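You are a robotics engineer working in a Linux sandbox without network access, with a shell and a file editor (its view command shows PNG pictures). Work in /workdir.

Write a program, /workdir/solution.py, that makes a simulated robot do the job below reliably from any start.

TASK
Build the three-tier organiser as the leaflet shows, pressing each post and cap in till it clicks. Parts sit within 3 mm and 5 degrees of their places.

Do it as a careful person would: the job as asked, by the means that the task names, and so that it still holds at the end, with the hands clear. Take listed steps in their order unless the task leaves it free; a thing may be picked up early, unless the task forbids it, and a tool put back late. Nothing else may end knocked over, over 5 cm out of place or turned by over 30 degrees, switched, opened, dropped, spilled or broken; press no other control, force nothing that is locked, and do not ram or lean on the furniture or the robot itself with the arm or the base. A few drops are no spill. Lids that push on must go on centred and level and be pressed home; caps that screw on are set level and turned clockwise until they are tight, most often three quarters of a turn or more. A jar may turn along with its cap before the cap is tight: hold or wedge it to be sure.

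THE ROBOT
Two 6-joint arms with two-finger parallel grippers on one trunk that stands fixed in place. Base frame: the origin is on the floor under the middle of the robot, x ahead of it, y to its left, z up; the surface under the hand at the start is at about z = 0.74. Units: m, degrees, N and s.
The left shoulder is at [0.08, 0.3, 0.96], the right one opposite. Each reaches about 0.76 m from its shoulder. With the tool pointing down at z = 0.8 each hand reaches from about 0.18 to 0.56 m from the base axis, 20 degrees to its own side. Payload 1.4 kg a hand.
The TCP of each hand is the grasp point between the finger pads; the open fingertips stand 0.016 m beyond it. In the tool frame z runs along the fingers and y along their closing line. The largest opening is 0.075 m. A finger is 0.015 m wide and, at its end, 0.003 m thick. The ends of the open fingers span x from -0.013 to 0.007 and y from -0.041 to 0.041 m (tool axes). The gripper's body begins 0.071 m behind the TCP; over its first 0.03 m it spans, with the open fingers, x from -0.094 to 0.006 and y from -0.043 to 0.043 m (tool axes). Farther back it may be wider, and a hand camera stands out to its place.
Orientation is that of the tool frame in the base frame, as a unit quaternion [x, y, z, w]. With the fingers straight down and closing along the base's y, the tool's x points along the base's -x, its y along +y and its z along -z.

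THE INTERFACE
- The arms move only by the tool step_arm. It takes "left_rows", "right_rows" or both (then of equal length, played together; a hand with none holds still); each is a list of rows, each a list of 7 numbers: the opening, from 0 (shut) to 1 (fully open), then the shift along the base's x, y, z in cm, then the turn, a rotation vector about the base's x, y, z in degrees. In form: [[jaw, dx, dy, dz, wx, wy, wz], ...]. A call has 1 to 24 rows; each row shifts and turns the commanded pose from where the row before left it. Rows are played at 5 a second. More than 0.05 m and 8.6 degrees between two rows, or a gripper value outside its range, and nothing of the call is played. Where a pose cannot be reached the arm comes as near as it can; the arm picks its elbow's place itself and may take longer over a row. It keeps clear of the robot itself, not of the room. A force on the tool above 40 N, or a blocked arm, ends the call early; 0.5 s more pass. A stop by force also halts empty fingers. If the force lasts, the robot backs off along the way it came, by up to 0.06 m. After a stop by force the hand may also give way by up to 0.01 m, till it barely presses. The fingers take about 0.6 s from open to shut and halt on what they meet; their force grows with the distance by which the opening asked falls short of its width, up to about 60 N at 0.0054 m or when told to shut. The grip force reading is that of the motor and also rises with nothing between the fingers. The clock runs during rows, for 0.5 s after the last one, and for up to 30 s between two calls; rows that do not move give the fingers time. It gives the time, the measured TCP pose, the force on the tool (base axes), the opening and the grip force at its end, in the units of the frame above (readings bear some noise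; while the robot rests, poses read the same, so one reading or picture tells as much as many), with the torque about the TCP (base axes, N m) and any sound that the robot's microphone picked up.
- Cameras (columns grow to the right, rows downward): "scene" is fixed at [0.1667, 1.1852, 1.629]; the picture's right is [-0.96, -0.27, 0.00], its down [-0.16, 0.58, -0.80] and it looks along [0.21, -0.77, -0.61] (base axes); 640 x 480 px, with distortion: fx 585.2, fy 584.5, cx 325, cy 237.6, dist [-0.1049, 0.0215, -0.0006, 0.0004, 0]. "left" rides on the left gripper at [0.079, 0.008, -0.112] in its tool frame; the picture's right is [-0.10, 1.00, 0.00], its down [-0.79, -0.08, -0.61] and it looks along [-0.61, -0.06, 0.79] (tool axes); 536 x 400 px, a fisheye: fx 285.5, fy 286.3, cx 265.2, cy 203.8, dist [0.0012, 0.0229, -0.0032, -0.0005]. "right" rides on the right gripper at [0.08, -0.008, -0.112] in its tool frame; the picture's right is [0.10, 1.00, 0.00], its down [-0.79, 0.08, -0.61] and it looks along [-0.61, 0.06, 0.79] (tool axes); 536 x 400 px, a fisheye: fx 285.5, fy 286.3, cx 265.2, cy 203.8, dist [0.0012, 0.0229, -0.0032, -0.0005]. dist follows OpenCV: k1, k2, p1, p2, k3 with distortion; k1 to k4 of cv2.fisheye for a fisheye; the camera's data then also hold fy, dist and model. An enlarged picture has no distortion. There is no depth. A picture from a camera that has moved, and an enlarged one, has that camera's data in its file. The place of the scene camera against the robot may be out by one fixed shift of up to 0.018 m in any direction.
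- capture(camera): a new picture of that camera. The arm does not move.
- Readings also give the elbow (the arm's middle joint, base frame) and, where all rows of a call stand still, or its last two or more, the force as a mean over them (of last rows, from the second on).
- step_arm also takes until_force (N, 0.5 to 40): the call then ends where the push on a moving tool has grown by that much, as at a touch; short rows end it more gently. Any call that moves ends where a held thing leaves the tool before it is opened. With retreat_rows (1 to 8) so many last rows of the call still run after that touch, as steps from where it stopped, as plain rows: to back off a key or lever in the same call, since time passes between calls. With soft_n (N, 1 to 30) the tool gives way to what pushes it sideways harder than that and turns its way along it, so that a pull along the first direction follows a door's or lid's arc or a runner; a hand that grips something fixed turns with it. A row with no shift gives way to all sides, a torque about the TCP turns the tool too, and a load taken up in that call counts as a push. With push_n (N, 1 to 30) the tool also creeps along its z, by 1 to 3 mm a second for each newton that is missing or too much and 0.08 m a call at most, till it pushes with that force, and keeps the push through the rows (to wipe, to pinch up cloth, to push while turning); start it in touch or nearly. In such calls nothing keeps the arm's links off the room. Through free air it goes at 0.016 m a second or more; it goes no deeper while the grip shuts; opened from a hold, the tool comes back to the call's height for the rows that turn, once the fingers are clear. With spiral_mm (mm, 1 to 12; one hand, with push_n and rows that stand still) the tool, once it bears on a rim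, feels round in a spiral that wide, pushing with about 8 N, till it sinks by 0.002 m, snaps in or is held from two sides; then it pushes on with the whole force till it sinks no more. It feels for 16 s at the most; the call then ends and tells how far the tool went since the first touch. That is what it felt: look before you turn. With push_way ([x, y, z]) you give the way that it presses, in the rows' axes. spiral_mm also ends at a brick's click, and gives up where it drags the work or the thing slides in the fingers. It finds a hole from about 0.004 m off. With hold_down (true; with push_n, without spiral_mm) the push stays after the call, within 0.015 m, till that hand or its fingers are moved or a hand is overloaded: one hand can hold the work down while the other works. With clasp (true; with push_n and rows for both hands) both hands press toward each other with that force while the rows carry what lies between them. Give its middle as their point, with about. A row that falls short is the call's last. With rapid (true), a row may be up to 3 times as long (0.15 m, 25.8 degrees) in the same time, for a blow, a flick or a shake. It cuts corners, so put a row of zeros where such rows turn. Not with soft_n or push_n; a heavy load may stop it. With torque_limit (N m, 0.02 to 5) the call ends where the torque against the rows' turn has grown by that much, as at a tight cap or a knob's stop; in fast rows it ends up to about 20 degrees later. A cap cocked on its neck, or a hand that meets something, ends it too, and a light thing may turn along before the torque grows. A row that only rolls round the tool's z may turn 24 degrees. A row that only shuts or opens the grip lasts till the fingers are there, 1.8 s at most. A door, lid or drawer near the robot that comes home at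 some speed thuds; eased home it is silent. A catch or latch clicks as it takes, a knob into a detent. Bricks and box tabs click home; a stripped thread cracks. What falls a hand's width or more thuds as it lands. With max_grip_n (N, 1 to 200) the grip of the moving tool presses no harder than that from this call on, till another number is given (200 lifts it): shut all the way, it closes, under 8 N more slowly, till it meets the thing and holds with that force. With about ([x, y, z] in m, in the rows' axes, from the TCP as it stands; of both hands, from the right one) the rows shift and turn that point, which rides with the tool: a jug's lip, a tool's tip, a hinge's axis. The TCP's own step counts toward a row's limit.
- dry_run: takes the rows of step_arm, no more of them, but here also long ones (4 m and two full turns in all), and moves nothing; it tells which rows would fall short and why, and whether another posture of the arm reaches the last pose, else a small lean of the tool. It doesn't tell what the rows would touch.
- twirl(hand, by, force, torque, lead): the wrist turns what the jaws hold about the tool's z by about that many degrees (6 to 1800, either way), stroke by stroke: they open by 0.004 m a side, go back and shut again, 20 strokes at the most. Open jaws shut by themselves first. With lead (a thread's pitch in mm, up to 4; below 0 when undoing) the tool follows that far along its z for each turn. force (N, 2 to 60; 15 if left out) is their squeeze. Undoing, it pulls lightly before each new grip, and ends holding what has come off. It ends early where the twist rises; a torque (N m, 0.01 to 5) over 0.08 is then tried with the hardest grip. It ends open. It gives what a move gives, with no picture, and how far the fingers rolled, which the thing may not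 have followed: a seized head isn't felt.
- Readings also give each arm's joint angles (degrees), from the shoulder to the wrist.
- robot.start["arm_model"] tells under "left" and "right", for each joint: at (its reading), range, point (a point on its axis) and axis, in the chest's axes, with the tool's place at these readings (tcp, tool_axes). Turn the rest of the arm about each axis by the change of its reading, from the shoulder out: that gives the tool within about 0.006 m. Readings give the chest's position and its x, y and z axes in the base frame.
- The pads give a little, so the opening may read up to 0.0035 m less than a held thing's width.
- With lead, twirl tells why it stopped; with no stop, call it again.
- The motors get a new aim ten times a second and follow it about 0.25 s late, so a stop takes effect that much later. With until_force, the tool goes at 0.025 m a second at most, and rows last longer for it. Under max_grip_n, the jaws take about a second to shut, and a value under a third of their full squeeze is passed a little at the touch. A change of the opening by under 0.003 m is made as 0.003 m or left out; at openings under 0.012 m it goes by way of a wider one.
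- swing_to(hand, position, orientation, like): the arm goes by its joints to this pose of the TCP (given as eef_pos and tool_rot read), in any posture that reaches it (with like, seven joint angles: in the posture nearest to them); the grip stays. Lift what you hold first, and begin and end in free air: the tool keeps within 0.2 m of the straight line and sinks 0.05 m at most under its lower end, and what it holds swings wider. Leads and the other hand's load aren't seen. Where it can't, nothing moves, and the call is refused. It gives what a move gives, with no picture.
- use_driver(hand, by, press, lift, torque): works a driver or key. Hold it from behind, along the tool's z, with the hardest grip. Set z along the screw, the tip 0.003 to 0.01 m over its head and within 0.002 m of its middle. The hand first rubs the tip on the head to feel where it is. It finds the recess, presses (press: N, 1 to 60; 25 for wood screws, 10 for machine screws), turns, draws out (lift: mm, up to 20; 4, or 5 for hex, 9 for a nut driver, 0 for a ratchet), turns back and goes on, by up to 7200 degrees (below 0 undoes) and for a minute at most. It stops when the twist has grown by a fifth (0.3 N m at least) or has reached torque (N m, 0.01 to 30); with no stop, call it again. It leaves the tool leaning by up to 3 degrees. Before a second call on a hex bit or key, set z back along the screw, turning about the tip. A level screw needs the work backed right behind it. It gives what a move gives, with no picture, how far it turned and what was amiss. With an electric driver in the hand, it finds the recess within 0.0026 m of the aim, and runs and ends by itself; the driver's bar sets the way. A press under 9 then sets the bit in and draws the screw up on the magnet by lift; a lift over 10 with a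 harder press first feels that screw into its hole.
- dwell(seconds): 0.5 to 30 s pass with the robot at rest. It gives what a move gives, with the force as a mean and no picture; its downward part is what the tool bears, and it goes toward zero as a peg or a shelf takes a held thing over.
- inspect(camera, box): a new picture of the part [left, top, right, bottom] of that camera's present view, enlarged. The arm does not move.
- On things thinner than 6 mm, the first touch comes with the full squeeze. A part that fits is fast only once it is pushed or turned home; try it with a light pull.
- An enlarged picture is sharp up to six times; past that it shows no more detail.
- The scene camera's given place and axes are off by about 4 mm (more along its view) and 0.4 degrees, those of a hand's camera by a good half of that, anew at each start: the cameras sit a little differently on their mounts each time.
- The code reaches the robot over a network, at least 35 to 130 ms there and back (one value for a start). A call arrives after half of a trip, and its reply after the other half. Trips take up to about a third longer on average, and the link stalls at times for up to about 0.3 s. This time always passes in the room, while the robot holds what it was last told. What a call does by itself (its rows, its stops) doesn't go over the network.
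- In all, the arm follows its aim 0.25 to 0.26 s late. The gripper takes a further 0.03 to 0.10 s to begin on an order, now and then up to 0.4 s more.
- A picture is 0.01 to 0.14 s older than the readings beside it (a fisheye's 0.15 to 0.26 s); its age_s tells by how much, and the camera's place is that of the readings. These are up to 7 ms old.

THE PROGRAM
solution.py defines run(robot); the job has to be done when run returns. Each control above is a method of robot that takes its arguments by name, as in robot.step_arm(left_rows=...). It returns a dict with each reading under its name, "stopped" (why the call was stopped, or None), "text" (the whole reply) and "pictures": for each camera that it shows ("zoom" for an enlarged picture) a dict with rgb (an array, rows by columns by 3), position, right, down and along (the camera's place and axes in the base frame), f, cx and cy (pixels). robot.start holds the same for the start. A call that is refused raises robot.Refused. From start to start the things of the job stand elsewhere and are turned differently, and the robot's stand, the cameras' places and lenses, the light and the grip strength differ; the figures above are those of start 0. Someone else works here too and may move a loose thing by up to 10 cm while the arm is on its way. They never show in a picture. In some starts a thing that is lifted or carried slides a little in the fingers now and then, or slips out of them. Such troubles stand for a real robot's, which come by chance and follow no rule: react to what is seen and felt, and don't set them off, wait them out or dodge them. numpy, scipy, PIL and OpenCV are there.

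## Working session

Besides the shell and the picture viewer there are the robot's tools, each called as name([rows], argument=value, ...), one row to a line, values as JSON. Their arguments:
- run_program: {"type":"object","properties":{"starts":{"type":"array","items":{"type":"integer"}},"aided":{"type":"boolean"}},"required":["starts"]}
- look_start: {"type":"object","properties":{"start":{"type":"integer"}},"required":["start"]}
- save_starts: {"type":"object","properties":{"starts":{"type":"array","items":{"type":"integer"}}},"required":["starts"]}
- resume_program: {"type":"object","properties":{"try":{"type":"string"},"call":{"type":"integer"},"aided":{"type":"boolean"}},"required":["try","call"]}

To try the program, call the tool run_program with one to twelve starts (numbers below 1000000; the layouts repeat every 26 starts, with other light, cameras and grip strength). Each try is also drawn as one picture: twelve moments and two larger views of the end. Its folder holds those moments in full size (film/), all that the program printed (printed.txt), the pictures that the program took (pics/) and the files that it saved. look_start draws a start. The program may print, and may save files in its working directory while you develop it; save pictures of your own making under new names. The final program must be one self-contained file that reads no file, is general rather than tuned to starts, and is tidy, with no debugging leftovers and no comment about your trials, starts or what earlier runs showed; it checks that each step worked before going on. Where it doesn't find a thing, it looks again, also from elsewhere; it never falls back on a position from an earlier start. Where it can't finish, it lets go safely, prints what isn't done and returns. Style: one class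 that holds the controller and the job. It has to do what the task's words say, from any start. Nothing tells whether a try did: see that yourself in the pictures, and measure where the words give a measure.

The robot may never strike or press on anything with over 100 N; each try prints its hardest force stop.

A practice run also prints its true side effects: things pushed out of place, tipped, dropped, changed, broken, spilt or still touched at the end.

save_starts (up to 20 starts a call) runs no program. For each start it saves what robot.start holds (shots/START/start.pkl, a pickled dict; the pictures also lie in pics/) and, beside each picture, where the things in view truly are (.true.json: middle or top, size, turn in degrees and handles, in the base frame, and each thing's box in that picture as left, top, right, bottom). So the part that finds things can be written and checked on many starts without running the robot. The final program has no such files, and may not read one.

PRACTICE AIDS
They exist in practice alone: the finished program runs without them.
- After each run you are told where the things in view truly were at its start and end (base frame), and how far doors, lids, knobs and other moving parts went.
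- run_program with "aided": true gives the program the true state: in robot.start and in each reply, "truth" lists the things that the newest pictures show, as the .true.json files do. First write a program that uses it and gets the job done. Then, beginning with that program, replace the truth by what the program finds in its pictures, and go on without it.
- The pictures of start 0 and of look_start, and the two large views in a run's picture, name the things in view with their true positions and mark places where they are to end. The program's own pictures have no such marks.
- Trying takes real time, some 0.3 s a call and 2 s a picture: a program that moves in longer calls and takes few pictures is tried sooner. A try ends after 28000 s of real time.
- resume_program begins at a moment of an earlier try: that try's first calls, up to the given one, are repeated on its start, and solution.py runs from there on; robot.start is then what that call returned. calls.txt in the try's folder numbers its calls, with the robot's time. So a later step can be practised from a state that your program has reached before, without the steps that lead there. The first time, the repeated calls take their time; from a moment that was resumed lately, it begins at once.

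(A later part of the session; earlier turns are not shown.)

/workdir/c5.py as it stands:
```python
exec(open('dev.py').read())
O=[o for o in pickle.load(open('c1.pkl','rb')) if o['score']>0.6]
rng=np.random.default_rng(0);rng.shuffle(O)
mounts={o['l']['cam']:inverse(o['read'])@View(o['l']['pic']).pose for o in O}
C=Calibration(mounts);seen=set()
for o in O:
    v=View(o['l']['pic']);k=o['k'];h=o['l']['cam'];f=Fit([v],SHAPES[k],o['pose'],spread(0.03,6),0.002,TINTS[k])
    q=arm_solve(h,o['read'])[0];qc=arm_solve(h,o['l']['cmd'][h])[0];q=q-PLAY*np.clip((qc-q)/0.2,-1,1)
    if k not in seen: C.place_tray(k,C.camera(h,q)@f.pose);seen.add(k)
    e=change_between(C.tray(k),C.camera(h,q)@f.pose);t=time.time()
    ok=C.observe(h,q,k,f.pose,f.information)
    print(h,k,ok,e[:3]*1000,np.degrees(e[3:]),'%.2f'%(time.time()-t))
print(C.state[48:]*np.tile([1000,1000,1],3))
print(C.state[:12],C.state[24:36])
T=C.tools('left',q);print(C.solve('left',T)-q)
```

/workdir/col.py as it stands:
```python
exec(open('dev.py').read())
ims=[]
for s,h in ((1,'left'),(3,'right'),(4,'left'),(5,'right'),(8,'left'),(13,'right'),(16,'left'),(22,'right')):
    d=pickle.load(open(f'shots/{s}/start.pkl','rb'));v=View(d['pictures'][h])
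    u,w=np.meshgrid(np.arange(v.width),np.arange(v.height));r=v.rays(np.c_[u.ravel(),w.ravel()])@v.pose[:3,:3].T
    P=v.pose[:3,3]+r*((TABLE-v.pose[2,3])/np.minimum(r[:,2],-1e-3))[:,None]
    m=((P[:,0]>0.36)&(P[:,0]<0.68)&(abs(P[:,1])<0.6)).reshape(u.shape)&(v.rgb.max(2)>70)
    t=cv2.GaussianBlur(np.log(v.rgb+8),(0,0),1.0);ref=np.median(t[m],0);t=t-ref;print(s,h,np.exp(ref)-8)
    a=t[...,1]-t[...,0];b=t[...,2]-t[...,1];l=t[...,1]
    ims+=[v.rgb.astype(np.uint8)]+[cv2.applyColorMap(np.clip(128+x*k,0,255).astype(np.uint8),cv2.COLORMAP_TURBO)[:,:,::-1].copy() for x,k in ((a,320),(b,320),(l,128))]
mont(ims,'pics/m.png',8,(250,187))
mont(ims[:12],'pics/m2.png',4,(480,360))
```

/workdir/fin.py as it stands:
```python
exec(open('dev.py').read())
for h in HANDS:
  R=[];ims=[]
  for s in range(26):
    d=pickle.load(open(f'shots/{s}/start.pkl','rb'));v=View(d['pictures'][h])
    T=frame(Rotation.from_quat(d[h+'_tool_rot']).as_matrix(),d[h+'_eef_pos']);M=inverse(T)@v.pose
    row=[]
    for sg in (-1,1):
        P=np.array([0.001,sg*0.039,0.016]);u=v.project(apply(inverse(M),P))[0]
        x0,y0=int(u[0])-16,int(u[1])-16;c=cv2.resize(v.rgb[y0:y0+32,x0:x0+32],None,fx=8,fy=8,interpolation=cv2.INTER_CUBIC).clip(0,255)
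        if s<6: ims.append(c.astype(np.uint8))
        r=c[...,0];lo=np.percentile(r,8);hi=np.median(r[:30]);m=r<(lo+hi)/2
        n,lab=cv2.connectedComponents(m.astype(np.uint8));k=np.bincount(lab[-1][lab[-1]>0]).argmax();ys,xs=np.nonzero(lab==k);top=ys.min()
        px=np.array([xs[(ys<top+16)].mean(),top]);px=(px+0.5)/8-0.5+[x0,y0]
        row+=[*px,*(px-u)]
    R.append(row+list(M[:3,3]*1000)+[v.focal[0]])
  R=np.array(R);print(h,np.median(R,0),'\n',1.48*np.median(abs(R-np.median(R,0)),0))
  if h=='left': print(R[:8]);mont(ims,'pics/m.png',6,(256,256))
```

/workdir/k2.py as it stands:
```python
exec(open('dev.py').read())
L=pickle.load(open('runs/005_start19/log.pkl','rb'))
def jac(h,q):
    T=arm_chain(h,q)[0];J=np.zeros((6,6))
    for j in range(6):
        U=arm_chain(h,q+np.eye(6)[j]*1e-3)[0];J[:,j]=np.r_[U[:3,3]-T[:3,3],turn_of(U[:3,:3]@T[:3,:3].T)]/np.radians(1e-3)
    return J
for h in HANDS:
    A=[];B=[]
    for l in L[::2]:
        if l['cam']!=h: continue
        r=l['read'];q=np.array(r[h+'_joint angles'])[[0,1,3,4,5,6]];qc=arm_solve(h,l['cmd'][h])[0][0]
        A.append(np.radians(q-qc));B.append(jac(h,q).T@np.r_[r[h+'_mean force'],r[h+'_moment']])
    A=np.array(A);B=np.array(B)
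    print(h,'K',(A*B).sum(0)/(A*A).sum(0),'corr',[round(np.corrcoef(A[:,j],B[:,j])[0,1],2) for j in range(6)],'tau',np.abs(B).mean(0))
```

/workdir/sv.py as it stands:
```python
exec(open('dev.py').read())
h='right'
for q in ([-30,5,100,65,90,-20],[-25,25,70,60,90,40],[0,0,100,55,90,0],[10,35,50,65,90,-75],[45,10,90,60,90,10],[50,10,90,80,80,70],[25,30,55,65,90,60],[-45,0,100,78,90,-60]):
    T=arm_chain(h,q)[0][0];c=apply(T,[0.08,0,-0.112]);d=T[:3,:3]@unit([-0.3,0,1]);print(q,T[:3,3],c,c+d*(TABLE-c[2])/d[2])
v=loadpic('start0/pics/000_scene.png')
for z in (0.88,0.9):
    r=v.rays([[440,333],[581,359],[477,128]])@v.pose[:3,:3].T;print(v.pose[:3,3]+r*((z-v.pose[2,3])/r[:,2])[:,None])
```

```bash
cd /workdir; cat src/e_world.py src/f_control.py
```

```text
# ---------------------------------------------------------------- things on the table

LENGTH = {"cap": CAP_LENGTH, **POST_LENGTH}
FOOTPRINT = {"holder": (0.28, 0.056), "cap": (0.023, 0.023), "long": (0.106, 0.019), "short": (0.081, 0.019),
             **{kind: (0.185, 0.119) for kind in TRAYS}}


class Thing:
    """A rigid thing and its place in the base frame."""

    def __init__(self, kind, pose):
        self.kind, self.pose, self.shape = kind, pose, SHAPES[kind]
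        self.setbacks = 0

    @property
    def middle(self):
        return apply(self.pose, LENGTH.get(self.kind, TRAY_HEIGHT) / 2 * Z)

    @property
    def attitude(self):
        up = self.pose[2, 2]
        return "upright" if up > 0.8 else "inverted" if up < -0.8 else "lying"


def resting_pose(kind, attitude, x, y, yaw, floor=TABLE):
    """A part at rest with its middle over (x, y); a lying one points its top towards yaw."""
    if kind in TRAYS:
        return tray_on_table(kind, x, y, yaw)
    if kind == "holder" or attitude == "upright":
        return frame(spin(Z, yaw), (x, y, floor))
    if attitude == "inverted":
        return frame(spin(Z, yaw) @ spin(Y, 180), (x, y, floor + LENGTH[kind]))
    slope, height = {"cap": (0.0, KNOB_RADIUS), "short": (2.2, 0.010), "long": (1.5, 0.010)}[kind]
    rotation = spin(Z, yaw) @ spin(Y, 90 - slope)
    return frame(rotation, np.array([x, y, floor + height]) - rotation @ Z * LENGTH[kind] / 2)


def resting_prior(pose, shift, yaw, height=0.002, tilt=0.7):
    """Information about a resting thing's pose: freer across the table than up from it."""
    axes = np.kron(np.eye(2), pose[:3, :3])
    return axes.T @ spread([shift, shift, height], [tilt, tilt, yaw]) @ axes


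def silhouette(view, shape, pose, grow=0.0):
    """The pixels that a shape covers, for its pose in the camera's frame."""
    mask = np.zeros((view.height, view.width), np.uint8)
    angles = np.linspace(0, 2 * math.pi, 16, endpoint=False)
    ring = np.column_stack([np.cos(angles), np.sin(angles), 0 * angles])
    hulls = [np.vstack([[x, y, z0 - grow] + (r0 + grow) * ring, [x, y, z1 + grow] + (r1 + grow) * ring])
             for x, y, z0, r0, z1, r1 in shape.flanks]
    for box in shape.boxes:
        axes = [np.linspace(a - grow, b + grow, 2 + int((b - a) / 0.03)) for a, b in zip(box[:3], box[3:])]
        hulls.append(np.stack(np.meshgrid(*axes), -1).reshape(-1, 3))
    for hull in hulls:
        points = apply(pose, hull)
        points = points[points[:, 2] > 0.01]
        if len(points) > 2:
            pixels = np.clip(view.project(points), -3000, 3000)
            cv2.fillConvexPoly(mask, cv2.convexHull(np.round(pixels * 8).astype(np.int32)), 1, shift=3)
    return mask > 0


def colour_maps(view, table):
    """How much each pixel looks like each kind of thing (0 to 1), judged against the table's pixels."""
    tone = cv2.GaussianBlur(np.log(view.rgb + 8.0), (0, 0), 0.8)
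    tone -= np.median(tone[table], axis=0)
    green, blue, light = tone[..., 1] - tone[..., 0], tone[..., 2] - tone[..., 1], tone[..., 1]

    def ramp(value, low, high):
        return np.clip((value - low) / (high - low), 0, 1)

    pale = ramp(green, 0.34, 0.26) * ramp(light, -0.4, -0.2)
    maps = {"green": ramp(green, 0.22, 0.36) * ramp(blue, 0.2, 0.1),
            "blue": ramp(green, 0.22, 0.36) * ramp(blue, 0.18, 0.3),
            "holder": ramp(blue, -0.04, -0.12) * ramp(green, 0.09, 0.05) * ramp(light, -0.2, 0.1),
            "white": ramp(blue, 0.1, 0.16) * ramp(green, 0.04, 0.09) * pale,
            "cream": ramp(green / 0.1 + light / 0.45, 0.7, 1.4) * ramp(blue, -0.17, -0.1) * pale}
    maps["bare"] = ramp(np.abs(green), 0.07, 0.04) * ramp(np.abs(blue), 0.1, 0.06) * (1 - maps["cream"])
    return maps


class Chart:
    """A map of the table seen from above; rows run along x."""

    CELL = 0.003
    CORNER = np.array([0.12, -0.84])
    SIZE = (290, 540)

    @classmethod
    def points(cls, height):
        x, y = np.meshgrid(*(c + cls.CELL * np.arange(n) for c, n in zip(cls.CORNER, cls.SIZE)), indexing="ij")
        return np.stack([x, y, np.full(cls.SIZE, height)], -1)

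    @classmethod
    def cells(cls, points):
        index = np.round((points[..., :2] - cls.CORNER) / cls.CELL).astype(int)
        return np.clip(index[..., 0], 0, cls.SIZE[0] - 1), np.clip(index[..., 1], 0, cls.SIZE[1] - 1)

    def __init__(self, view, camera, height):
        points = apply(inverse(camera), self.points(height).reshape(-1, 3))
        pixels = view.project(points)
        steep = np.linalg.norm(points, axis=1) < 2.6 * (camera[2, 3] - height)
        self.seen = (view.shows(pixels, 4) & (points[:, 2] > 0.02) & steep).reshape(self.SIZE)
        self.pixels = pixels.reshape(*self.SIZE, 2).astype(np.float32)

    def draw(self, image):
        return cv2.remap(np.float32(image), self.pixels, None, cv2.INTER_LINEAR) * self.seen

    def matches(self, layer, kind, least, most=2):
        """Places (score, x, y, yaw) where the layer holds a patch of the thing's footprint and little around it."""
        length, width = FOOTPRINT[kind]
        rim = 0.009 if kind in LENGTH else 0.021
        half = int((math.hypot(length, width) / 2 + rim) / self.CELL) + 2
        x, y = np.mgrid[-half:half + 1, -half:half + 1] * self.CELL
        signed = np.float32(2 * layer - self.seen)
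        best, heading = np.full(self.SIZE, -1.0, np.float32), np.zeros(self.SIZE)
        for yaw in (0,) if kind == "cap" else range(0, 180, 10 if kind in TRAYS else 6):
            c, s = math.cos(math.radians(yaw)), math.sin(math.radians(yaw))
            out = (np.hypot(x, y) - width / 2 if kind == "cap" else
                   np.maximum(np.abs(c * x + s * y) - length / 2, np.abs(c * y - s * x) - width / 2))
            inside, around = out < 0, (out > 0.005) & (out < 0.005 + rim)
            score = cv2.filter2D(signed, -1, np.float32(inside / inside.sum() - around / around.sum()) / 2,
                                 borderType=cv2.BORDER_CONSTANT)
            heading[score > best] = yaw
            best = np.maximum(best, score)
        found = []
        while len(found) < most and best.max() > least:
            i, j = np.unravel_index(best.argmax(), self.SIZE)
            found.append((float(best[i, j]), *(self.CORNER + self.CELL * np.array([i, j])), heading[i, j]))
            reach = 0.5 * max(width, 0.5 * length) + 0.008
            cv2.circle(best, (int(j), int(i)), int(reach / self.CELL), -1.0, -1)
        return found


def fit_tray(views, kind, start, prior, reach, others=(), shape=None):
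    """Fits a tray, and tries the neighbouring rows of holes in case it has locked on the wrong one."""
    tint = None if shape else TINTS[kind]
    shape = shape or SHAPES[kind]
    best = Fit(views, shape, start, prior, reach, tint, others)
    for _ in range(2 if reach > 0.005 else 0):
        if best.score > 0.6:
            break
        tries = [Fit(views, shape, nudged(best.pose, np.array([i * GRID[0], j * GRID[1], 0, 0, 0, 0])), prior,
                     0.005, tint, others, start) for i in (-1, 0, 1) for j in (-1, 0, 1) if i or j]
        best = max([best] + tries, key=lambda fit: fit.score)
    return best


# ---------------------------------------------------------------- the controller and the job

DEAD_BAND = np.array([0.25, 0.8, 0.55, 0.6, 0.6, 0.45])


class Trouble(Exception):
    """A step did not work."""


class Organiser:
    """Drives both arms and builds the organiser."""

    def __init__(self, robot):
        self.robot = robot
        self.reading = dict(robot.start)
        self.command = {hand: self.read_pose(hand) for hand in HANDS}
        self.opening = {hand: self.reading[hand + "_opening"] for hand in HANDS}
        self.lead = {hand: np.array([-DEAD_BAND, DEAD_BAND]) for hand in HANDS}
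        self.play = {hand: np.zeros(6) for hand in HANDS}
        self.lens = {hand: View(self.picture(hand)) for hand in HANDS}
        self.calibration = Calibration({hand: inverse(self.command[hand]) @ self.lens[hand].pose for hand in HANDS})
        self.sightings = {hand: 0 for hand in HANDS}
        self.things, self.held = [], {hand: None for hand in HANDS}
        self.base, self.built = None, []
        self.white, self.bare = np.zeros(Chart.SIZE), np.zeros(Chart.SIZE)
        self.clutter = np.ones(Chart.SIZE)
        self.ground = []
        self.clicks = 0
        self.random = np.random.default_rng(0)

    # ------------------------------------------------------------ readings

    def read_pose(self, hand):
        return frame(Rotation.from_quat(self.reading[hand + "_tool_rot"]).as_matrix(),
                     self.reading[hand + "_eef_pos"])

    def read_joints(self, hand):
        """The motors' angles, refined by the more finely given tool position."""
        pose = arm_chain(hand, np.delete(self.reading[hand + "_joint angles"], 2))[0][0]
        return arm_solve(hand, frame(pose[:3, :3], self.reading[hand + "_eef_pos"]))[0]

    def joints(self, hand):
        """The links' angles, which trail the motors' by the gears' play."""
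        return self.read_joints(hand) - self.play[hand]

    def lag(self, hand):
        """How far each joint's command is ahead of its motor."""
        return arm_solve(hand, self.command[hand])[0] - self.read_joints(hand)

    def tool(self, hand):
        return self.calibration.tools(hand, self.joints(hand))[0]

    def camera(self, hand):
        return self.calibration.camera(hand, self.joints(hand))

    # ------------------------------------------------------------ motion

    def send(self, hand, rows, **options):
        """Plays rows; a call that is cut short leaves the command where the arm is."""
        for first in range(0, len(rows), 24):
            before = self.read_joints(hand)
            reply = self.robot.step_arm(**{hand + "_rows": rows[first:first + 24]}, **options)
            self.reading.update(reply)
            self.clicks += "click" in reply["text"]
            self.play[hand] = np.clip(self.play[hand] + self.read_joints(hand) - before, -PLAY, PLAY)
            if reply["stopped"]:
                self.command[hand] = self.read_pose(hand)
                raise Trouble(f"the {hand} arm stopped: {reply['stopped']}")

    def drive(self, hand, path, rest=0, **options):
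        """Commands a list of joint vectors, one row each."""
        jaw = float(np.clip(self.opening[hand] / FULL_OPENING, 0, 1))
        rows, here = [], self.command[hand]
        for pose in arm_chain(hand, np.clip(path, LOW - [0, 0, 10, 0, 0, 0], HIGH))[0]:
            distance, angle = apart(here, pose)
            count = int(max(distance / 0.048, angle / 8.4)) + 1
            step = np.r_[(pose[:3, 3] - here[:3, 3]) * 100, np.degrees(turn_of(pose[:3, :3] @ here[:3, :3].T))]
            rows += [[jaw, *(step / count).tolist()]] * count
            here = pose
        self.command[hand] = here
        self.send(hand, rows + [[jaw, 0, 0, 0, 0, 0, 0]] * rest, **options)

    def follow(self, hand, path, free=True, rest=0):
        """Takes the links through joint vectors, with each command leading by the joint's friction."""
        start, lead = self.joints(hand), self.lag(hand) + self.play[hand]
        here, way, commands = start, np.zeros(6), []
        for q in np.reshape(path, (-1, 6)):
            moving = np.abs(q - here) > 0.04
            way = np.where(moving, np.sign(q - here), way)
            lead = np.where(way > 0, np.maximum(self.lead[hand][1] + PLAY, lead),
                            np.where(way < 0, np.minimum(self.lead[hand][0] - PLAY, lead), lead))
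            commands.append(q + lead)
            here = np.where(moving, q, here)
        self.drive(hand, commands, rest)
        if free:
            lag, moved = self.lag(hand), (self.joints(hand) - start) * way > 0.12
            for row, side in ((0, -1), (1, 1)):
                fresh = side * np.clip(side * lag, 0.1 * DEAD_BAND, 2.2 * DEAD_BAND)
                self.lead[hand][row] += np.where(moved & (way == side), 0.6 * (fresh - self.lead[hand][row]), 0)

    def glide(self, hand, goal, step=0.012, free=True, rest=0):
        """Moves the tool in a straight line."""
        start = self.tool(hand)
        distance, angle = apart(start, goal)
        count = int(max(distance / step, angle / 4.0)) + 1
        shares = np.arange(1, count + 1) / count
        shares = np.r_[shares[:-1], 1 - 0.3 / count, 1.0] if count > 1 else shares
        path = self.calibration.solve(hand, np.array([blend(start, goal, share) for share in shares]))
        if joint_room(path).min() < -6:
            raise Trouble(f"the {hand} arm cannot follow that line")
        self.follow(hand, path, free, rest)

    def settle(self, hand, goal, point=None, across=0.0006, along=0.0015, tries=6):
        """Corrects the tool until a point that rides with it is at its goal."""
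        point = np.zeros(3) if point is None else point
        for _ in range(tries):
            tool = self.tool(hand)
            miss = apply(tool, point) - apply(goal, point)
            if np.linalg.norm(miss[:2]) < across and abs(miss[2]) < along and apart(tool, goal)[1] < 0.8:
                break
            self.glide(hand, goal)
        return apply(self.tool(hand), point) - apply(goal, point)

    def set_opening(self, hand, opening, **options):
        self.opening[hand] = opening
        self.send(hand, [[opening / FULL_OPENING, 0, 0, 0, 0, 0, 0]] + [[opening / FULL_OPENING] + [0] * 6] * 2,
                  **options)
        return self.reading[hand + "_opening"]
```

```bash
cd /workdir; cat src/g_see.py; cat dev.py truth.py mont.py
```

```text
    # ------------------------------------------------------------ seeing

    def picture(self, name):
        return self.reading["pictures"][name]

    def capture(self, hand):
        self.reading["pictures"] = self.robot.capture(camera=hand)["pictures"]
        view = View(self.picture(hand))
        rows, columns = np.mgrid[:view.height, :view.width]
        view.usable[np.hypot(columns - view.centre[0], rows - view.centre[1]) > 1.08 * view.focal[0]] = 0
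        self.lens[hand] = view
        return view

    def zoom(self, hand, points, margin=0.008):
        """An enlarged picture of points in the base frame; None if the camera cannot see there."""
        lens = self.lens[hand]
        points = apply(inverse(self.camera(hand)), np.reshape(points, (-1, 3)))
        pixels = lens.project(points)
        pad = lens.focal[0] * margin / np.linalg.norm(points, axis=1).min()
        size = np.array([lens.width, lens.height])
        low, high = np.clip(pixels.min(0) - pad, 0, size), np.clip(pixels.max(0) + pad, 0, size)
        if (high - low).min() < 8:
            return None
        grow = np.maximum(70 - (high - low), 0) / 2
        box = np.r_[np.maximum(low - grow, 0), np.minimum(high + grow, size)]
        self.reading["pictures"] = self.robot.inspect(camera=hand, box=[int(v) for v in box])["pictures"]
        return View(self.picture("zoom"))

    def in_the_way(self, hand, *apart_from):
        """Shapes that can hide something, with their poses in the hand's camera."""
        into = inverse(self.camera(hand))
        in_camera = inverse(self.calibration.camera_in_tool(hand))
        others = [(gripper_shape(self.reading[hand + "_opening"]), in_camera)]
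        if self.held[hand] and self.held[hand] not in apart_from:
            others.append((self.held[hand].shape, in_camera @ self.held[hand].pose))
        return others + [(thing.shape, into @ thing.pose) for thing in self.things if thing not in apart_from]

    def find_fingers(self, hand):
        """Measures where the camera sits against the fingers."""
        opening = self.reading[hand + "_opening"]
        view = self.zoom(hand, apply(self.tool(hand), [[0.007, side * (opening / 2 + 0.02), z]
                                                       for side in (-1, 1) for z in (FINGERTIP, -0.035)]))
        shape, mount = gripper_shape(opening), self.calibration.mounts[hand]
        shape.boxes = shape.boxes[:0]
        fit = Fit([view], shape, inverse(mount), spread(0.003, 0.2), 0.008, -np.ones(3))
        if fit.score > 0.5:
            self.calibration.finger_shift[hand] = (mount @ fit.pose)[:3, 3]
        return fit.score > 0.5

    def colours(self, hand, view):
        """Colour maps of a picture; the gripper and what it holds are marked as unusable."""
        for shape, pose in self.in_the_way(hand, *self.things):
            view.usable[silhouette(view, shape, pose, 0.003)] = 0
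        chart = Chart(view, self.camera(hand), TABLE)
        points = Chart.points(TABLE)
        likely = chart.seen & (np.abs(points[..., 0] - 0.5) < 0.2) & (np.abs(points[..., 1]) < 0.6)
        if likely.sum() < 50:
            return None
        table = np.zeros(view.usable.shape, bool)
        table[tuple(np.round(chart.pixels[likely]).astype(int).T[::-1])] = True
        red = np.log((view.rgb[..., 0] + 8) / (view.rgb[..., 1] + 8))
        warm = np.percentile(red[table], 75)
        return colour_maps(view, table & (np.abs(red - warm) < 0.05))

    def thing(self, kind):
        return next((thing for thing in self.things if thing.kind == kind), None)

    def add(self, thing):
        self.things.append(thing)
        half = np.array(FOOTPRINT[thing.kind]) / 2 if thing.kind not in LENGTH else np.zeros(2)
        self.ground += [(thing.middle + thing.pose[:3, :2] @ (half * [i, j]))[:2] for i in (-1, 1) for j in (-1, 1)]
        return thing

    def shown_share(self, hand, view, thing):
        """How much of a thing's edges the picture can show."""
        pose = inverse(self.camera(hand)) @ thing.pose
        shown = view.outline(thing.shape, pose, self.in_the_way(hand, thing))[4].sum()
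        return shown / thing.shape.edges(inverse(pose)[:3, 3])[3].sum()

    def sight_tray(self, hand, views, tray, reach):
        """Fits a tray that rests on the table, and lets the calibration learn from it."""
        start = inverse(self.camera(hand)) @ tray.pose
        tilt = 0.6 if self.sightings[hand] > 3 else 3.0
        fit = fit_tray(views, tray.kind, start, resting_prior(tray.pose, 0.015, 6, 0.004 * tilt, tilt), reach,
                       self.in_the_way(hand, tray), tray.shape if tray is self.base and self.built else None)
        if fit.score < 0.48 or fit.count < 90:
            return None
        found = self.camera(hand) @ fit.pose
        if angle_between(found[:3, 2], Z) > 3 * tilt + 1:
            return None
        if not self.calibration.observe(hand, self.joints(hand), tray.kind, fit.pose, fit.information):
            self.calibration.place_tray(tray.kind, found)
            if not self.calibration.observe(hand, self.joints(hand), tray.kind, fit.pose, fit.information):
                return None
        self.sightings[hand] += 1
        tray.pose = self.camera(hand) @ fit.pose
        return fit

    def look_for_trays(self, hand, view, maps):
        for kind in TRAYS:
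            if any(part == kind for part, _ in self.built) or any(t and t.kind == kind for t in self.held.values()):
                continue
            known = self.thing(kind)
            if known:
                known.pose = self.calibration.tray(kind)
                if self.shown_share(hand, view, known) < 0.4 or self.sight_tray(hand, [view], known, 0.01):
                    continue
            chart = Chart(view, self.camera(hand), TABLE + 0.015)
            for _, x, y, yaw in chart.matches(chart.draw(maps[kind]), kind, 0.3):
                tray = known or Thing(kind, None)
                before, tray.pose = tray.pose, tray_on_table(kind, x, y, yaw)
                if known:
                    tray.pose = tray_on_table(kind, x, y, yaw_of(before) + wrap(yaw - yaw_of(before), 180))
                if self.sight_tray(hand, [view], tray, 0.014):
                    if not known:
                        self.add(tray)
                    break
                tray.pose = before

    def look_for_holders(self, hand, view, maps):
        camera = self.camera(hand)
        chart = Chart(view, camera, TABLE + 0.018)
        for _, x, y, yaw in chart.matches(chart.draw(maps["holder"]), "holder", 0.4):
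            known = next((t for t in self.things if t.kind == "holder" and np.linalg.norm(t.middle[:2] - [x, y]) < 0.13),
                         None)
            holder = Thing("holder", resting_pose("holder", "upright", x, y, yaw))
            if self.shown_share(hand, view, holder) < 0.5:
                continue
            fits = [Fit([view], holder.shape, inverse(camera) @ nudged(holder.pose, np.eye(6)[0] * slide),
                        resting_prior(holder.pose, 0.02, 6, 0.003), 0.012, TINTS["holder"],
                        self.in_the_way(hand, known)) for slide in (0, -0.02, 0.02)]
            fit = max(fits, key=lambda f: f.score)
            if fit.score > 0.45 and fit.count > 45:
                holder.pose = camera @ fit.pose
                if known:
                    known.pose = holder.pose
                else:
                    self.add(holder)

    def coverage(self, hand, view, layer, thing):
        """Mean of a colour map over what the picture shows of a thing, and the share that it shows."""
        into = inverse(self.camera(hand))
        mask = silhouette(view, thing.shape, into @ thing.pose)
        middle = view.project(apply(into, thing.middle))
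        if len(rows) < 12 or not view.shows(middle, 8)[0]:
            return 0.0, 0.0
        pick = self.random.choice(len(rows), min(len(rows), 200), replace=False)
        rows, columns = rows[pick], columns[pick]
        points = view.rays(np.column_stack([columns, rows])) * (np.linalg.norm(apply(into, thing.middle)) - 0.012)
        shown = view.usable[rows, columns] > 0
        for shape, pose in self.in_the_way(hand, thing):
            shown &= ~shape.hides(inverse(pose)[:3, 3], apply(inverse(pose), points), 0.002)
        return (float(layer[rows[shown], columns[shown]].mean()) if shown.any() else 0.0), float(shown.mean())

    def look_for_standing_posts(self, hand, view, maps):
        camera = self.camera(hand)
        for holder in [t for t in self.things if t.kind == "holder"]:
            for hole in sorted(apply(holder.pose, HOLDER_HOLES), key=lambda p: np.linalg.norm(p - camera[:3, 3])):
                if any(t.kind in POST_LENGTH and np.linalg.norm(t.pose[:2, 3] - hole[:2]) < 0.02 for t in self.things):
                    continue
                post = Thing("long", frame(None, hole - PEG * Z))
                cream, share = self.coverage(hand, view, maps["cream"], post)
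                if cream > 0.6 and share > 0.6:
                    fit = Fit([view], post.shape, inverse(camera) @ post.pose, spread([0.003, 0.003, 0.002], 1.5),
                              0.005, TINTS["cream"], self.in_the_way(hand))
                    if fit.score > 0.45:
                        self.add(Thing("long", camera @ fit.pose))

    def identify(self, hand, view, guesses, reach=0.007):
        """The small part, among guessed ones, that fits an enlarged picture best."""
        camera, others = self.camera(hand), self.in_the_way(hand)
        maps = self.colours(hand, view)
        best, best_score = None, 0.0
        for guess in guesses if maps else ():
            fit = Fit([view], guess.shape, inverse(camera) @ guess.pose, resting_prior(guess.pose, 0.008, 12),
                      reach, TINTS["cream"], others)
            guess.pose = camera @ fit.pose
            cream, share = self.coverage(hand, view, maps["cream"], guess)
            score = fit.score if cream > 0.6 and share > 0.6 and fit.count > 20 else 0.0
            if score > best_score:
                best, best_score = guess, score
        return best if best_score > 0.5 else None

    def look_for_loose_parts(self, hand, view, maps):
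        camera = self.camera(hand)
        cream = maps["cream"].copy()
        for thing in self.things:
            if thing.kind in LENGTH or thing.kind == "cream":
                cream[silhouette(view, thing.shape, inverse(camera) @ thing.pose, 0.004)] = 0
        chart = Chart(view, camera, TABLE + 0.012)
        layer = chart.draw(cream)
        for kind in ("short", "cap"):
            for _, x, y, yaw in chart.matches(layer, kind, 0.55, 6):
                if layer[Chart.cells(np.array([x, y]))] < 0.3 or math.hypot(*(camera[:2, 3] - [x, y])) > 0.36:
                    continue
                if kind == "cap":
                    options = [("cap", "upright", 0), ("cap", "inverted", 0)]
                    options += [("cap", "lying", heading) for heading in range(0, 360, 45)]
                else:
                    options = [(post, "lying", yaw + flip) for post in POST_LENGTH for flip in (0, 180)]
                guesses = [Thing(k, resting_pose(k, attitude, x, y, heading)) for k, attitude, heading in options]
                close = self.zoom(hand, apply(guesses[0].pose, [0 * Z, LENGTH[guesses[0].kind] * Z]), 0.028)
                part = close and self.identify(hand, close, guesses)
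                if part and all(np.linalg.norm(t.middle - part.middle) > 0.015 for t in self.things):
                    self.add(part)
                    layer *= 1 - chart.draw(silhouette(view, part.shape, inverse(camera) @ part.pose, 0.005))

    def look(self, hand):
        """Updates the picture of the table from where the hand is."""
        view = self.capture(hand)
        maps = self.colours(hand, view)
        if not maps:
            return
        self.look_for_trays(hand, view, maps)
        if self.sightings[hand] < 2:
            return
        for thing in [t for t in self.things if t is not self.base]:
            bare, share = self.coverage(hand, view, maps["bare"], thing)
            if bare > 0.75 and share > 0.7:
                self.things.remove(thing)
        self.look_for_holders(hand, view, maps)
        self.look_for_standing_posts(hand, view, maps)
        self.look_for_loose_parts(hand, view, maps)
        chart = Chart(view, self.camera(hand), TABLE)
        self.white += chart.draw(maps["white"])
        self.bare += chart.draw(np.maximum(maps["bare"], maps["cream"] * (1 - maps["white"])))
        blocked = np.uint8((self.white > 0.5 + 2 * self.bare) & (Chart.points(TABLE)[..., 0] > 0.58))
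        blocked = cv2.morphologyEx(cv2.morphologyEx(blocked, cv2.MORPH_OPEN, np.ones((3, 3))),
                                   cv2.MORPH_CLOSE, np.ones((15, 15)))
        self.clutter = Chart.CELL * (cv2.distanceTransform(1 - blocked, cv2.DIST_L2, 3)
                                     - cv2.distanceTransform(blocked, cv2.DIST_L2, 3))
import glob,pickle,json,time,sys,os
_src=''.join(open(_f).read() for _f in sorted(glob.glob('/workdir/src/*.py')))
open('/workdir/_all.py','w').write(_src);exec(compile(_src,'/workdir/_all.py','exec'))
from mont import mont
np.set_printoptions(precision=2,suppress=True,linewidth=170)
def draw(v,items,scale=1,img=None):
    im=cv2.resize(v.rgb.astype(np.uint8),None,fx=scale,fy=scale,interpolation=cv2.INTER_CUBIC) if img is None else img
    for it in items:
        _,px,n,s,w=v.outline(it[0],it[1],it[3] if len(it)>3 else ())
        for p in px: cv2.circle(im,tuple(np.round(((p+0.5)*scale-0.5)*16).astype(int)),10,it[2] if len(it)>2 else (255,0,0),-1,cv2.LINE_AA,4)
    return im
KIND={'small cream tray':'cream','small green tray':'green','small blue tray':'blue','long post':'long','short post':'short','post cap':'cap','post holder':'holder'}
def true_pose(t):
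    k=KIND[t['name']]
    R=spin(Z,t['yaw'])@spin(Y,t['tilt'])
    off={'cream':0.011,'green':0.015,'blue':0.015,'long':0.053,'short':0.0405,'cap':0.0135,'holder':0.0105}[k]
    return k,frame(R,np.array(t['centre'])-R@Z*off)
def loadpic(f):
    j=json.load(open(f[:-4]+'.json')); j['rgb']=cv2.imread(f)[:,:,::-1]; return View(j)
import json,glob,pickle
def things(s):
    out={}
    for c in ('scene','left','right'):
        for t in json.load(open(f'shots/{s}/pics/000_{c}.true.json'))['things']:
            out[(t['name'],tuple(t['centre']))]=t
    return list(out.values())
if __name__=='__main__':
  for s in range(26):
    T=things(s)
    d=pickle.load(open(f'shots/{s}/start.pkl','rb'))
    print('--',s,d['chest position'],d['left_eef_pos'],d['right_eef_pos'])
    by={}
    for t in T: by.setdefault(t['name'],[]).append(t)
    for n in sorted(by):
        if n=='long post':
            print('  LP',len(by[n]),set((t['tilt'],t['centre'][2]) for t in by[n]));continue
        print('  ',n.replace('small ','').replace('post ',''),' '.join(f"({t['centre'][0]:.2f},{t['centre'][1]:.2f},y{t['yaw']:.0f}"+(f",t{t['tilt']}" if t['tilt'] not in (0,89) else '')+")" for t in by[n]),end=';')
    print()
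import sys,glob
from PIL import Image
def mont(ims,out,cols=4,size=(480,360)):
    rows=(len(ims)+cols-1)//cols
    W=Image.new('RGB',(size[0]*cols,size[1]*rows))
    for i,f in enumerate(ims):
        im=Image.open(f) if isinstance(f,str) else Image.fromarray(f)
        im=im.convert('RGB'); s=min(size[0]/im.width,size[1]/im.height)
        W.paste(im.resize((int(im.width*s),int(im.height*s)),Image.LANCZOS),(size[0]*(i%cols),size[1]*(i//cols)))
    W.save(out)
if __name__=='__main__':
    mont(sys.argv[4:],sys.argv[1],int(sys.argv[2]),(int(sys.argv[3]),int(sys.argv[3])*3//4))
```

```bash
cd /workdir; python3 truth.py; cat runs/006_start19/calls.txt | head -20; ls runs/006_start19 runs/006_start19/film | head -40
```

```text
-- 0 [0.0001, 0.0, 0.9599] [0.2573, 0.3019, 0.9648] [0.3057, -0.3808, 0.962]
  LP 4 {(0, 0.8)}
   cap (0.26,0.31,y23) (0.36,0.52,y9) (0.44,-0.09,y114) (0.25,-0.35,y129);   holder (0.35,0.32,y-95);   short post (0.30,0.06,y-153) (0.27,-0.25,y-72) (0.59,-0.14,y130) (0.60,-0.21,y-145);   blue tray (0.47,-0.40,y102);   cream tray (0.50,0.05,y158);   green tray (0.54,0.42,y152);
-- 1 [0.0, 0.0001, 0.9601] [0.2872, 0.1733, 1.0205] [0.2868, -0.4262, 1.0052]
  LP 4 {(0, 0.8)}
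   cap (0.39,0.10,y-104) (0.35,0.32,y-162) (0.39,-0.40,y167) (0.50,-0.22,y-2);   holder (0.33,-0.37,y-90);   short post (0.61,-0.22,y78) (0.41,-0.50,y143) (0.27,-0.26,y64) (0.35,-0.15,y-144);   blue tray (0.55,-0.38,y-89);   cream tray (0.53,0.00,y177);   green tray (0.53,0.30,y68);
-- 2 [-0.0001, 0.0, 0.9599] [0.3035, 0.2536, 1.0297] [0.3003, -0.3991, 0.9621]
  LP 4 {(0, 0.8)}
   cap (0.34,0.39,y15) (0.56,0.43,y134) (0.65,-0.06,y-169) (0.35,-0.14,y-31);   holder (0.43,-0.27,y-90);   short post (0.38,-0.04,y-66) (0.47,-0.44,y8) (0.35,-0.35,y-66) (0.69,0.02,y-121);   blue tray (0.56,-0.24,y-85);   cream tray (0.54,0.08,y8);   green tray (0.58,0.30,y-172);
-- 3 [0.0002, 0.0, 0.96] [0.3365, 0.21, 0.9665] [0.2842, -0.4348, 1.0008]
  LP 4 {(0, 0.8)}
   cap (0.44,0.50,y19) (0.38,0.24,y93) (0.51,-0.09,y105) (0.57,-0.21,y119);   holder (0.46,0.24,y-86);   short post (0.35,0.07,y7) (0.47,-0.02,y-132) (0.39,-0.11,y-38) (0.57,-0.29,y91);   blue tray (0.67,-0.44,y10);   cream tray (0.65,-0.05,y116);   green tray (0.62,0.38,y113);
-- 4 [-0.0002, 0.0001, 0.96] [0.3241, 0.0959, 0.9656] [0.2575, -0.4723, 0.9636]
  LP 4 {(0, 0.8)}
   cap (0.47,0.32,y98) (0.59,-0.02,y58) (0.31,-0.36,y-105) (0.31,-0.51,y-47);   holder (0.38,0.22,y-83);   short post (0.32,-0.58,y69) (0.46,-0.61,y54) (0.64,-0.15,y-165) (0.43,-0.35,y82);   blue tray (0.58,-0.35,y-19);   cream tray (0.47,-0.13,y-86);   green tray (0.60,0.22,y78);
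-- 5 [0.0001, 0.0002, 0.96] [0.3118, 0.24, 0.9857] [0.3008, -0.395, 0.9629]
  LP 4 {(0, 0.8)}
   cap (0.43,0.53,y30,t180) (0.46,0.41,y-83) (0.47,-0.15,y-14) (0.38,-0.13,y-49);   holder (0.38,-0.32,y-90);   short post (0.32,-0.04,y-111) (0.43,-0.37,y-22) (0.58,-0.20,y-68) (0.32,-0.46,y164);   blue tray (0.73,-0.20,y101);   cream tray (0.48,0.04,y-51);   green tray (0.61,0.28,y-109);
-- 6 [0.0, 0.0001, 0.9602] [0.295, 0.1599, 0.9871] [0.3109, -0.1082, 0.9682]
  LP 4 {(0, 0.8)}
   cap (0.48,0.41,y3) (0.45,0.27,y-143) (0.50,-0.29,y58) (0.40,0.01,y139);   holder (0.35,0.23,y-85);   short post (0.42,-0.15,y-5) (0.37,-0.54,y89) (0.54,-0.16,y-11) (0.49,0.00,y127);   blue tray (0.58,-0.43,y-94);   cream tray (0.68,0.01,y161);   green tray (0.57,0.27,y88);
-- 7 [0.0003, 0.0001, 0.96] [0.3395, 0.2022, 0.9661] [0.2668, -0.4542, 0.964]
  LP 4 {(0, 0.8)}
   cap (0.33,0.22,y-47) (0.44,0.40,y-56) (0.31,-0.43,y36) (0.31,-0.52,y-78);   holder (0.38,0.18,y-90);   short post (0.36,-0.64,y52) (0.34,-0.10,y-146) (0.32,-0.32,y79) (0.48,-0.58,y-29);   blue tray (0.63,-0.37,y-66);   cream tray (0.52,-0.12,y-128);   green tray (0.53,0.22,y101);
-- 8 [0.0, 0.0001, 0.9599] [0.2998, 0.1529, 0.989] [0.2707, -0.4531, 1.0179]
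  LP 4 {(0, 0.8)}
   cap (0.36,0.27,y18) (0.29,0.04,y-20) (0.38,-0.55,y85) (0.28,-0.60,y154);   holder (0.29,0.22,y-93);   short post (0.37,-0.03,y-4) (0.26,-0.32,y-101) (0.35,-0.16,y-119) (0.26,-0.41,y98);   blue tray (0.53,-0.48,y39);   cream tray (0.53,-0.05,y-69);   green tray (0.49,0.30,y-84);
-- 9 [-0.0001, 0.0001, 0.96] [0.2577, 0.4709, 1.0044] [0.2692, -0.4565, 0.964]
  LP 4 {(0, 0.8)}
   cap (0.60,0.36,y-67) (0.49,0.21,y100) (0.56,-0.20,y3) (0.36,-0.32,y24);   holder (0.43,-0.32,y-90);   short post (0.38,-0.02,y63) (0.40,-0.57,y-32) (0.57,-0.28,y78) (0.55,-0.44,y172);   blue tray (0.68,-0.31,y90);   cream tray (0.57,-0.05,y111);   green tray (0.59,0.20,y-88);
-- 10 [-0.0001, -0.0001, 0.9599] [0.2894, 0.1711, 1.0147] [0.2817, -0.4364, 0.9646]
  LP 4 {(0, 0.8)}
   cap (0.46,-0.06,y-79) (0.42,0.27,y-174) (0.37,-0.56,y145) (0.51,-0.26,y64);   holder (0.37,-0.39,y-71);   short post (0.38,-0.10,y161) (0.64,-0.27,y60) (0.30,-0.13,y72) (0.32,-0.36,y-165);   blue tray (0.75,-0.34,y-167);   cream tray (0.61,-0.11,y-15);   green tray (0.53,0.22,y88);
-- 11 [-0.0, -0.0, 0.96] [0.3521, 0.2786, 0.9656] [0.2923, -0.4094, 0.9642]
  LP 4 {(0, 0.8)}
   cap (0.25,0.27,y-88) (0.31,0.45,y50) (0.46,-0.49,y-108) (0.32,-0.56,y21);   holder (0.33,-0.37,y-90);   short post (0.29,-0.12,y-39) (0.36,-0.04,y-11) (0.33,0.01,y12) (0.44,-0.58,y-166);   blue tray (0.53,-0.32,y-177);   cream tray (0.57,-0.09,y-120);   green tray (0.52,0.22,y120);
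-- 12 [0.0002, -0.0001, 0.9601] [0.3007, 0.143, 0.9664] [0.283, -0.4352, 0.9624]
  LP 4 {(0, 0.8)}
   cap (0.35,0.04,y-141) (0.47,0.33,y9) (0.43,-0.30,y120) (0.41,-0.21,y-132);   holder (0.33,-0.37,y-90);   short post (0.28,-0.50,y74) (0.48,-0.54,y-166) (0.38,-0.13,y-37) (0.38,-0.56,y-149);   blue tray (0.57,-0.35,y-79);   cream tray (0.65,-0.12,y-163);   green tray (0.54,0.19,y-140);
-- 13 [0.0001, 0.0002, 0.9601] [0.3123, 0.1173, 0.9921] [0.26, -0.4649, 0.9635]
  LP 4 {(0, 0.8)}
   cap (0.41,0.49,y29) (0.35,0.37,y-73) (0.67,-0.15,y-91) (0.43,-0.63,y45);   holder (0.34,0.18,y-89);   short post (0.34,-0.03,y-34) (0.53,-0.20,y49) (0.34,-0.59,y-10) (0.34,-0.18,y-16);   blue tray (0.56,-0.41,y155);   cream tray (0.50,-0.03,y-106);   green tray (0.54,0.26,y-144);
-- 14 [0.0001, -0.0002, 0.9601] [0.225, 0.5063, 0.965] [0.3254, -0.0792, 0.9669]
  LP 4 {(0, 0.8)}
   cap (0.36,0.38,y-77) (0.48,0.15,y-80) (0.36,-0.14,y-125) (0.50,0.07,y-115);   holder (0.43,-0.22,y-90);   short post (0.50,-0.04,y-91) (0.67,-0.02,y-119) (0.53,-0.32,y-116) (0.42,-0.03,y153);   blue tray (0.68,-0.21,y-79);   cream tray (0.65,0.12,y7);   green tray (0.66,0.47,y90);
-- 15 [0.0001, -0.0, 0.96] [0.3108, 0.1204, 0.9669] [0.2403, -0.4866, 0.9653]
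  LP 4 {(0, 0.8)}
   cap (0.46,0.00,y-90) (0.41,-0.11,y-23) (0.37,-0.62,y-129) (0.30,-0.35,y-48);   holder (0.37,0.19,y-85);   short post (0.49,-0.21,y-93) (0.44,-0.60,y104) (0.29,-0.20,y-104) (0.41,-0.18,y-169);   blue tray (0.61,-0.47,y-118);   cream tray (0.64,-0.14,y-53);   green tray (0.56,0.32,y-44);
-- 16 [0.0, 0.0, 0.9601] [0.2554, 0.4666, 0.9636] [0.3058, -0.1337, 1.0121]
  LP 4 {(0, 0.8)}
   cap (0.55,0.18,y-135) (0.47,0.09,y128) (0.32,-0.25,y-145) (0.50,-0.53,y-17);   holder (0.34,0.27,y-92);   short post (0.66,-0.12,y58) (0.34,-0.01,y-119) (0.53,-0.27,y-7) (0.36,-0.16,y71);   blue tray (0.61,-0.41,y-162);   cream tray (0.50,-0.09,y-88);   green tray (0.60,0.30,y-10);
-- 17 [-0.0, 0.0001, 0.9601] [0.3113, 0.1168, 0.9664] [0.3066, -0.1391, 0.9986]
  LP 4 {(0, 0.8)}
   cap (0.31,0.30,y-164) (0.52,0.13,y-102) (0.45,-0.22,y-31) (0.30,-0.49,y-133);   holder (0.38,0.23,y-90);   short post (0.37,-0.06,y58) (0.29,-0.25,y123) (0.31,-0.39,y-76) (0.33,-0.58,y-52);   blue tray (0.60,-0.36,y-78);   cream tray (0.57,-0.05,y-164);   green tray (0.56,0.28,y157);
-- 18 [0.0, -0.0001, 0.9598] [0.2749, 0.1832, 1.0234] [0.3224, -0.0828, 0.9667]
  LP 4 {(0, 0.8)}
   cap (0.32,0.26,y-71) (0.43,0.32,y-90) (0.64,-0.41,y47) (0.46,-0.27,y134,t180);   holder (0.38,0.28,y-90);   short post (0.43,-0.03,y-137) (0.46,-0.43,y-98) (0.39,-0.53,y165) (0.42,-0.12,y-56);   blue tray (0.56,-0.25,y81);   cream tray (0.60,-0.00,y113);   green tray (0.57,0.29,y144);
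-- 19 [-0.0001, -0.0, 0.9602] [0.2561, 0.472, 0.9628] [0.2687, -0.4549, 0.9901]
  LP 4 {(0, 0.8)}
   cap (0.32,0.22,y-70) (0.56,0.35,y-179) (0.51,-0.24,y-88) (0.32,-0.43,y92);   holder (0.38,-0.37,y-90);   short post (0.52,-0.35,y-152) (0.63,-0.05,y137) (0.58,-0.44,y71) (0.35,-0.15,y-154);   blue tray (0.70,-0.27,y-171);   cream tray (0.49,-0.07,y-90);   green tray (0.55,0.18,y54);
-- 20 [0.0002, 0.0002, 0.96] [0.3195, 0.2358, 0.9656] [0.3204, -0.0916, 0.9671]
  LP 4 {(0, 0.8)}
   cap (0.48,0.47,y39) (0.40,0.28,y-178) (0.40,-0.31,y107) (0.56,-0.49,y-57);   holder (0.46,0.26,y-90);   short post (0.39,-0.25,y-109,t90) (0.63,-0.11,y-65) (0.43,-0.33,y93) (0.39,-0.41,y-135);   blue tray (0.74,-0.25,y2);   cream tray (0.65,0.06,y19);   green tray (0.63,0.34,y-16);
-- 21 [-0.0001, 0.0001, 0.9599] [0.3059, 0.2516, 0.9952] [0.2942, -0.4108, 0.9622]
  LP 4 {(0, 0.8)}
   cap (0.54,0.33,y-8) (0.46,0.45,y0) (0.41,-0.50,y-124) (0.39,-0.44,y-134);   holder (0.45,0.22,y-101);   short post (0.50,0.04,y-8) (0.51,-0.12,y179) (0.54,-0.06,y-125) (0.50,-0.52,y-123);   blue tray (0.69,-0.29,y-103);   cream tray (0.70,0.04,y54);   green tray (0.69,0.30,y-126);
-- 22 [0.0, -0.0001, 0.9601] [0.294, 0.4106, 0.9632] [0.2882, -0.2623, 1.002]
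  LP 4 {(0, 0.8)}
   cap (0.46,0.34,y-89) (0.54,0.02,y-81) (0.65,-0.28,y72) (0.31,-0.53,y-160);   holder (0.38,-0.42,y-90);   short post (0.48,-0.30,y-123) (0.33,-0.48,y-74) (0.37,-0.63,y-20) (0.30,-0.40,y22);   blue tray (0.58,-0.49,y-54);   cream tray (0.49,-0.15,y13);   green tray (0.58,0.19,y-111);
-- 23 [-0.0001, 0.0, 0.96] [0.2444, 0.3116, 1.0081] [0.3094, -0.3673, 0.9625]
  LP 4 {(0, 0.8)}
   cap (0.26,0.21,y-179) (0.44,0.45,y-22) (0.56,-0.14,y37) (0.41,-0.14,y-16);   holder (0.33,-0.27,y-90);   short post (0.41,-0.47,y-23) (0.26,-0.22,y83) (0.52,-0.06,y87) (0.49,-0.17,y-90);   blue tray (0.59,-0.28,y88);   cream tray (0.37,0.04,y9);   green tray (0.54,0.28,y-141);
-- 24 [-0.0001, -0.0001, 0.96] [0.2365, 0.4959, 0.9626] [0.2814, -0.4302, 0.9637]
  LP 4 {(0, 0.8)}
   cap (0.37,0.08,y-54) (0.66,0.44,y147) (0.39,-0.18,y144) (0.57,-0.30,y30);   holder (0.43,-0.32,y-90);   short post (0.36,-0.26,y-101) (0.52,-0.22,y-109) (0.39,-0.55,y-105) (0.52,-0.50,y168);   blue tray (0.78,-0.25,y-9);   cream tray (0.52,-0.01,y-25);   green tray (0.64,0.26,y142);
-- 25 [-0.0001, -0.0, 0.96] [0.2797, 0.4378, 0.9643] [0.3232, -0.2272, 0.9662]
  LP 4 {(0, 0.8)}
   cap (0.33,0.33,y149) (0.48,0.03,y-178) (0.53,-0.16,y143,t180) (0.48,-0.22,y-27,t180);   holder (0.39,-0.35,y-91);   short post (0.43,-0.10,y18) (0.36,-0.01,y102) (0.41,-0.55,y60) (0.33,-0.22,y122);   blue tray (0.61,-0.50,y-73);   cream tray (0.60,-0.10,y86);   green tray (0.59,0.16,y178);
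1 2.4 s step_arm
2 7.6 s step_arm
3 9.4 s step_arm
4 9.4 s inspect
5 9.6 s inspect
6 11.7 s step_arm
7 11.8 s inspect
8 11.9 s inspect
9 17.1 s step_arm
10 22.1 s step_arm
11 23.9 s step_arm
12 24.0 s inspect
13 24.1 s inspect
14 26.3 s step_arm
15 26.4 s inspect
16 26.4 s inspect
runs/006_start19:
calls.txt
film
film.png
log.pkl
pics
printed.txt
solution.py

runs/006_start19/film:
00_0s.png
01_0s.png
02_8s.png
03_8s.png
04_8s.png
05_17s.png
06_17s.png
07_24s.png
08_24s.png
09_24s.png
10_26s.png
11_26s.png
```

View /workdir/start0/pics/000_scene.png

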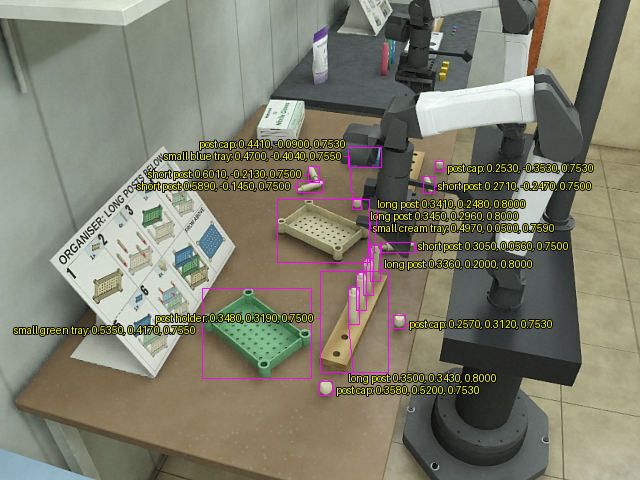

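```bash
cd /workdir; df -h . | tail -1; free -g | head -2; nproc; mkdir -p old; mv c1.p* c2.py c3.p* c4.py c5.py col.py e1.py e2.py e3.py exp_common.py fin.py g1.py k0.py k1.py k2.py m1.py sv.py old/; rm old/c1.pkl; ls runs/006_start19/pics | head -5; cat runs/006_start19/pics/$(ls runs/006_start19/pics | grep json | sed -n 3p); cat runs/006_start19/printed.txt | head -30
```

```text
/dev/vda        252G  1.7G   80G   2% /
               total        used        free      shared  buff/cache   available
Mem:               3           0           3           0           0           3
2
000_left.json
000_left.png
000_right.json
000_right.png
000_scene.json
{"position": [0.1937, 0.5531, 1.6571], "right": [-0.8032, -0.5957, 0.0], "down": [-0.4554, 0.6141, -0.6446], "along": [0.384, -0.5178, -0.7645], "f": 512.6, "cx": 325.0, "cy": 237.6, "fy": 512.1, "dist": [-0.1049, 0.0215, -0.0006, 0.0004, 0], "model": "radial", "age_s": 0.042}0.0749
0.0186
none 0 1
0.0749
0.019
```

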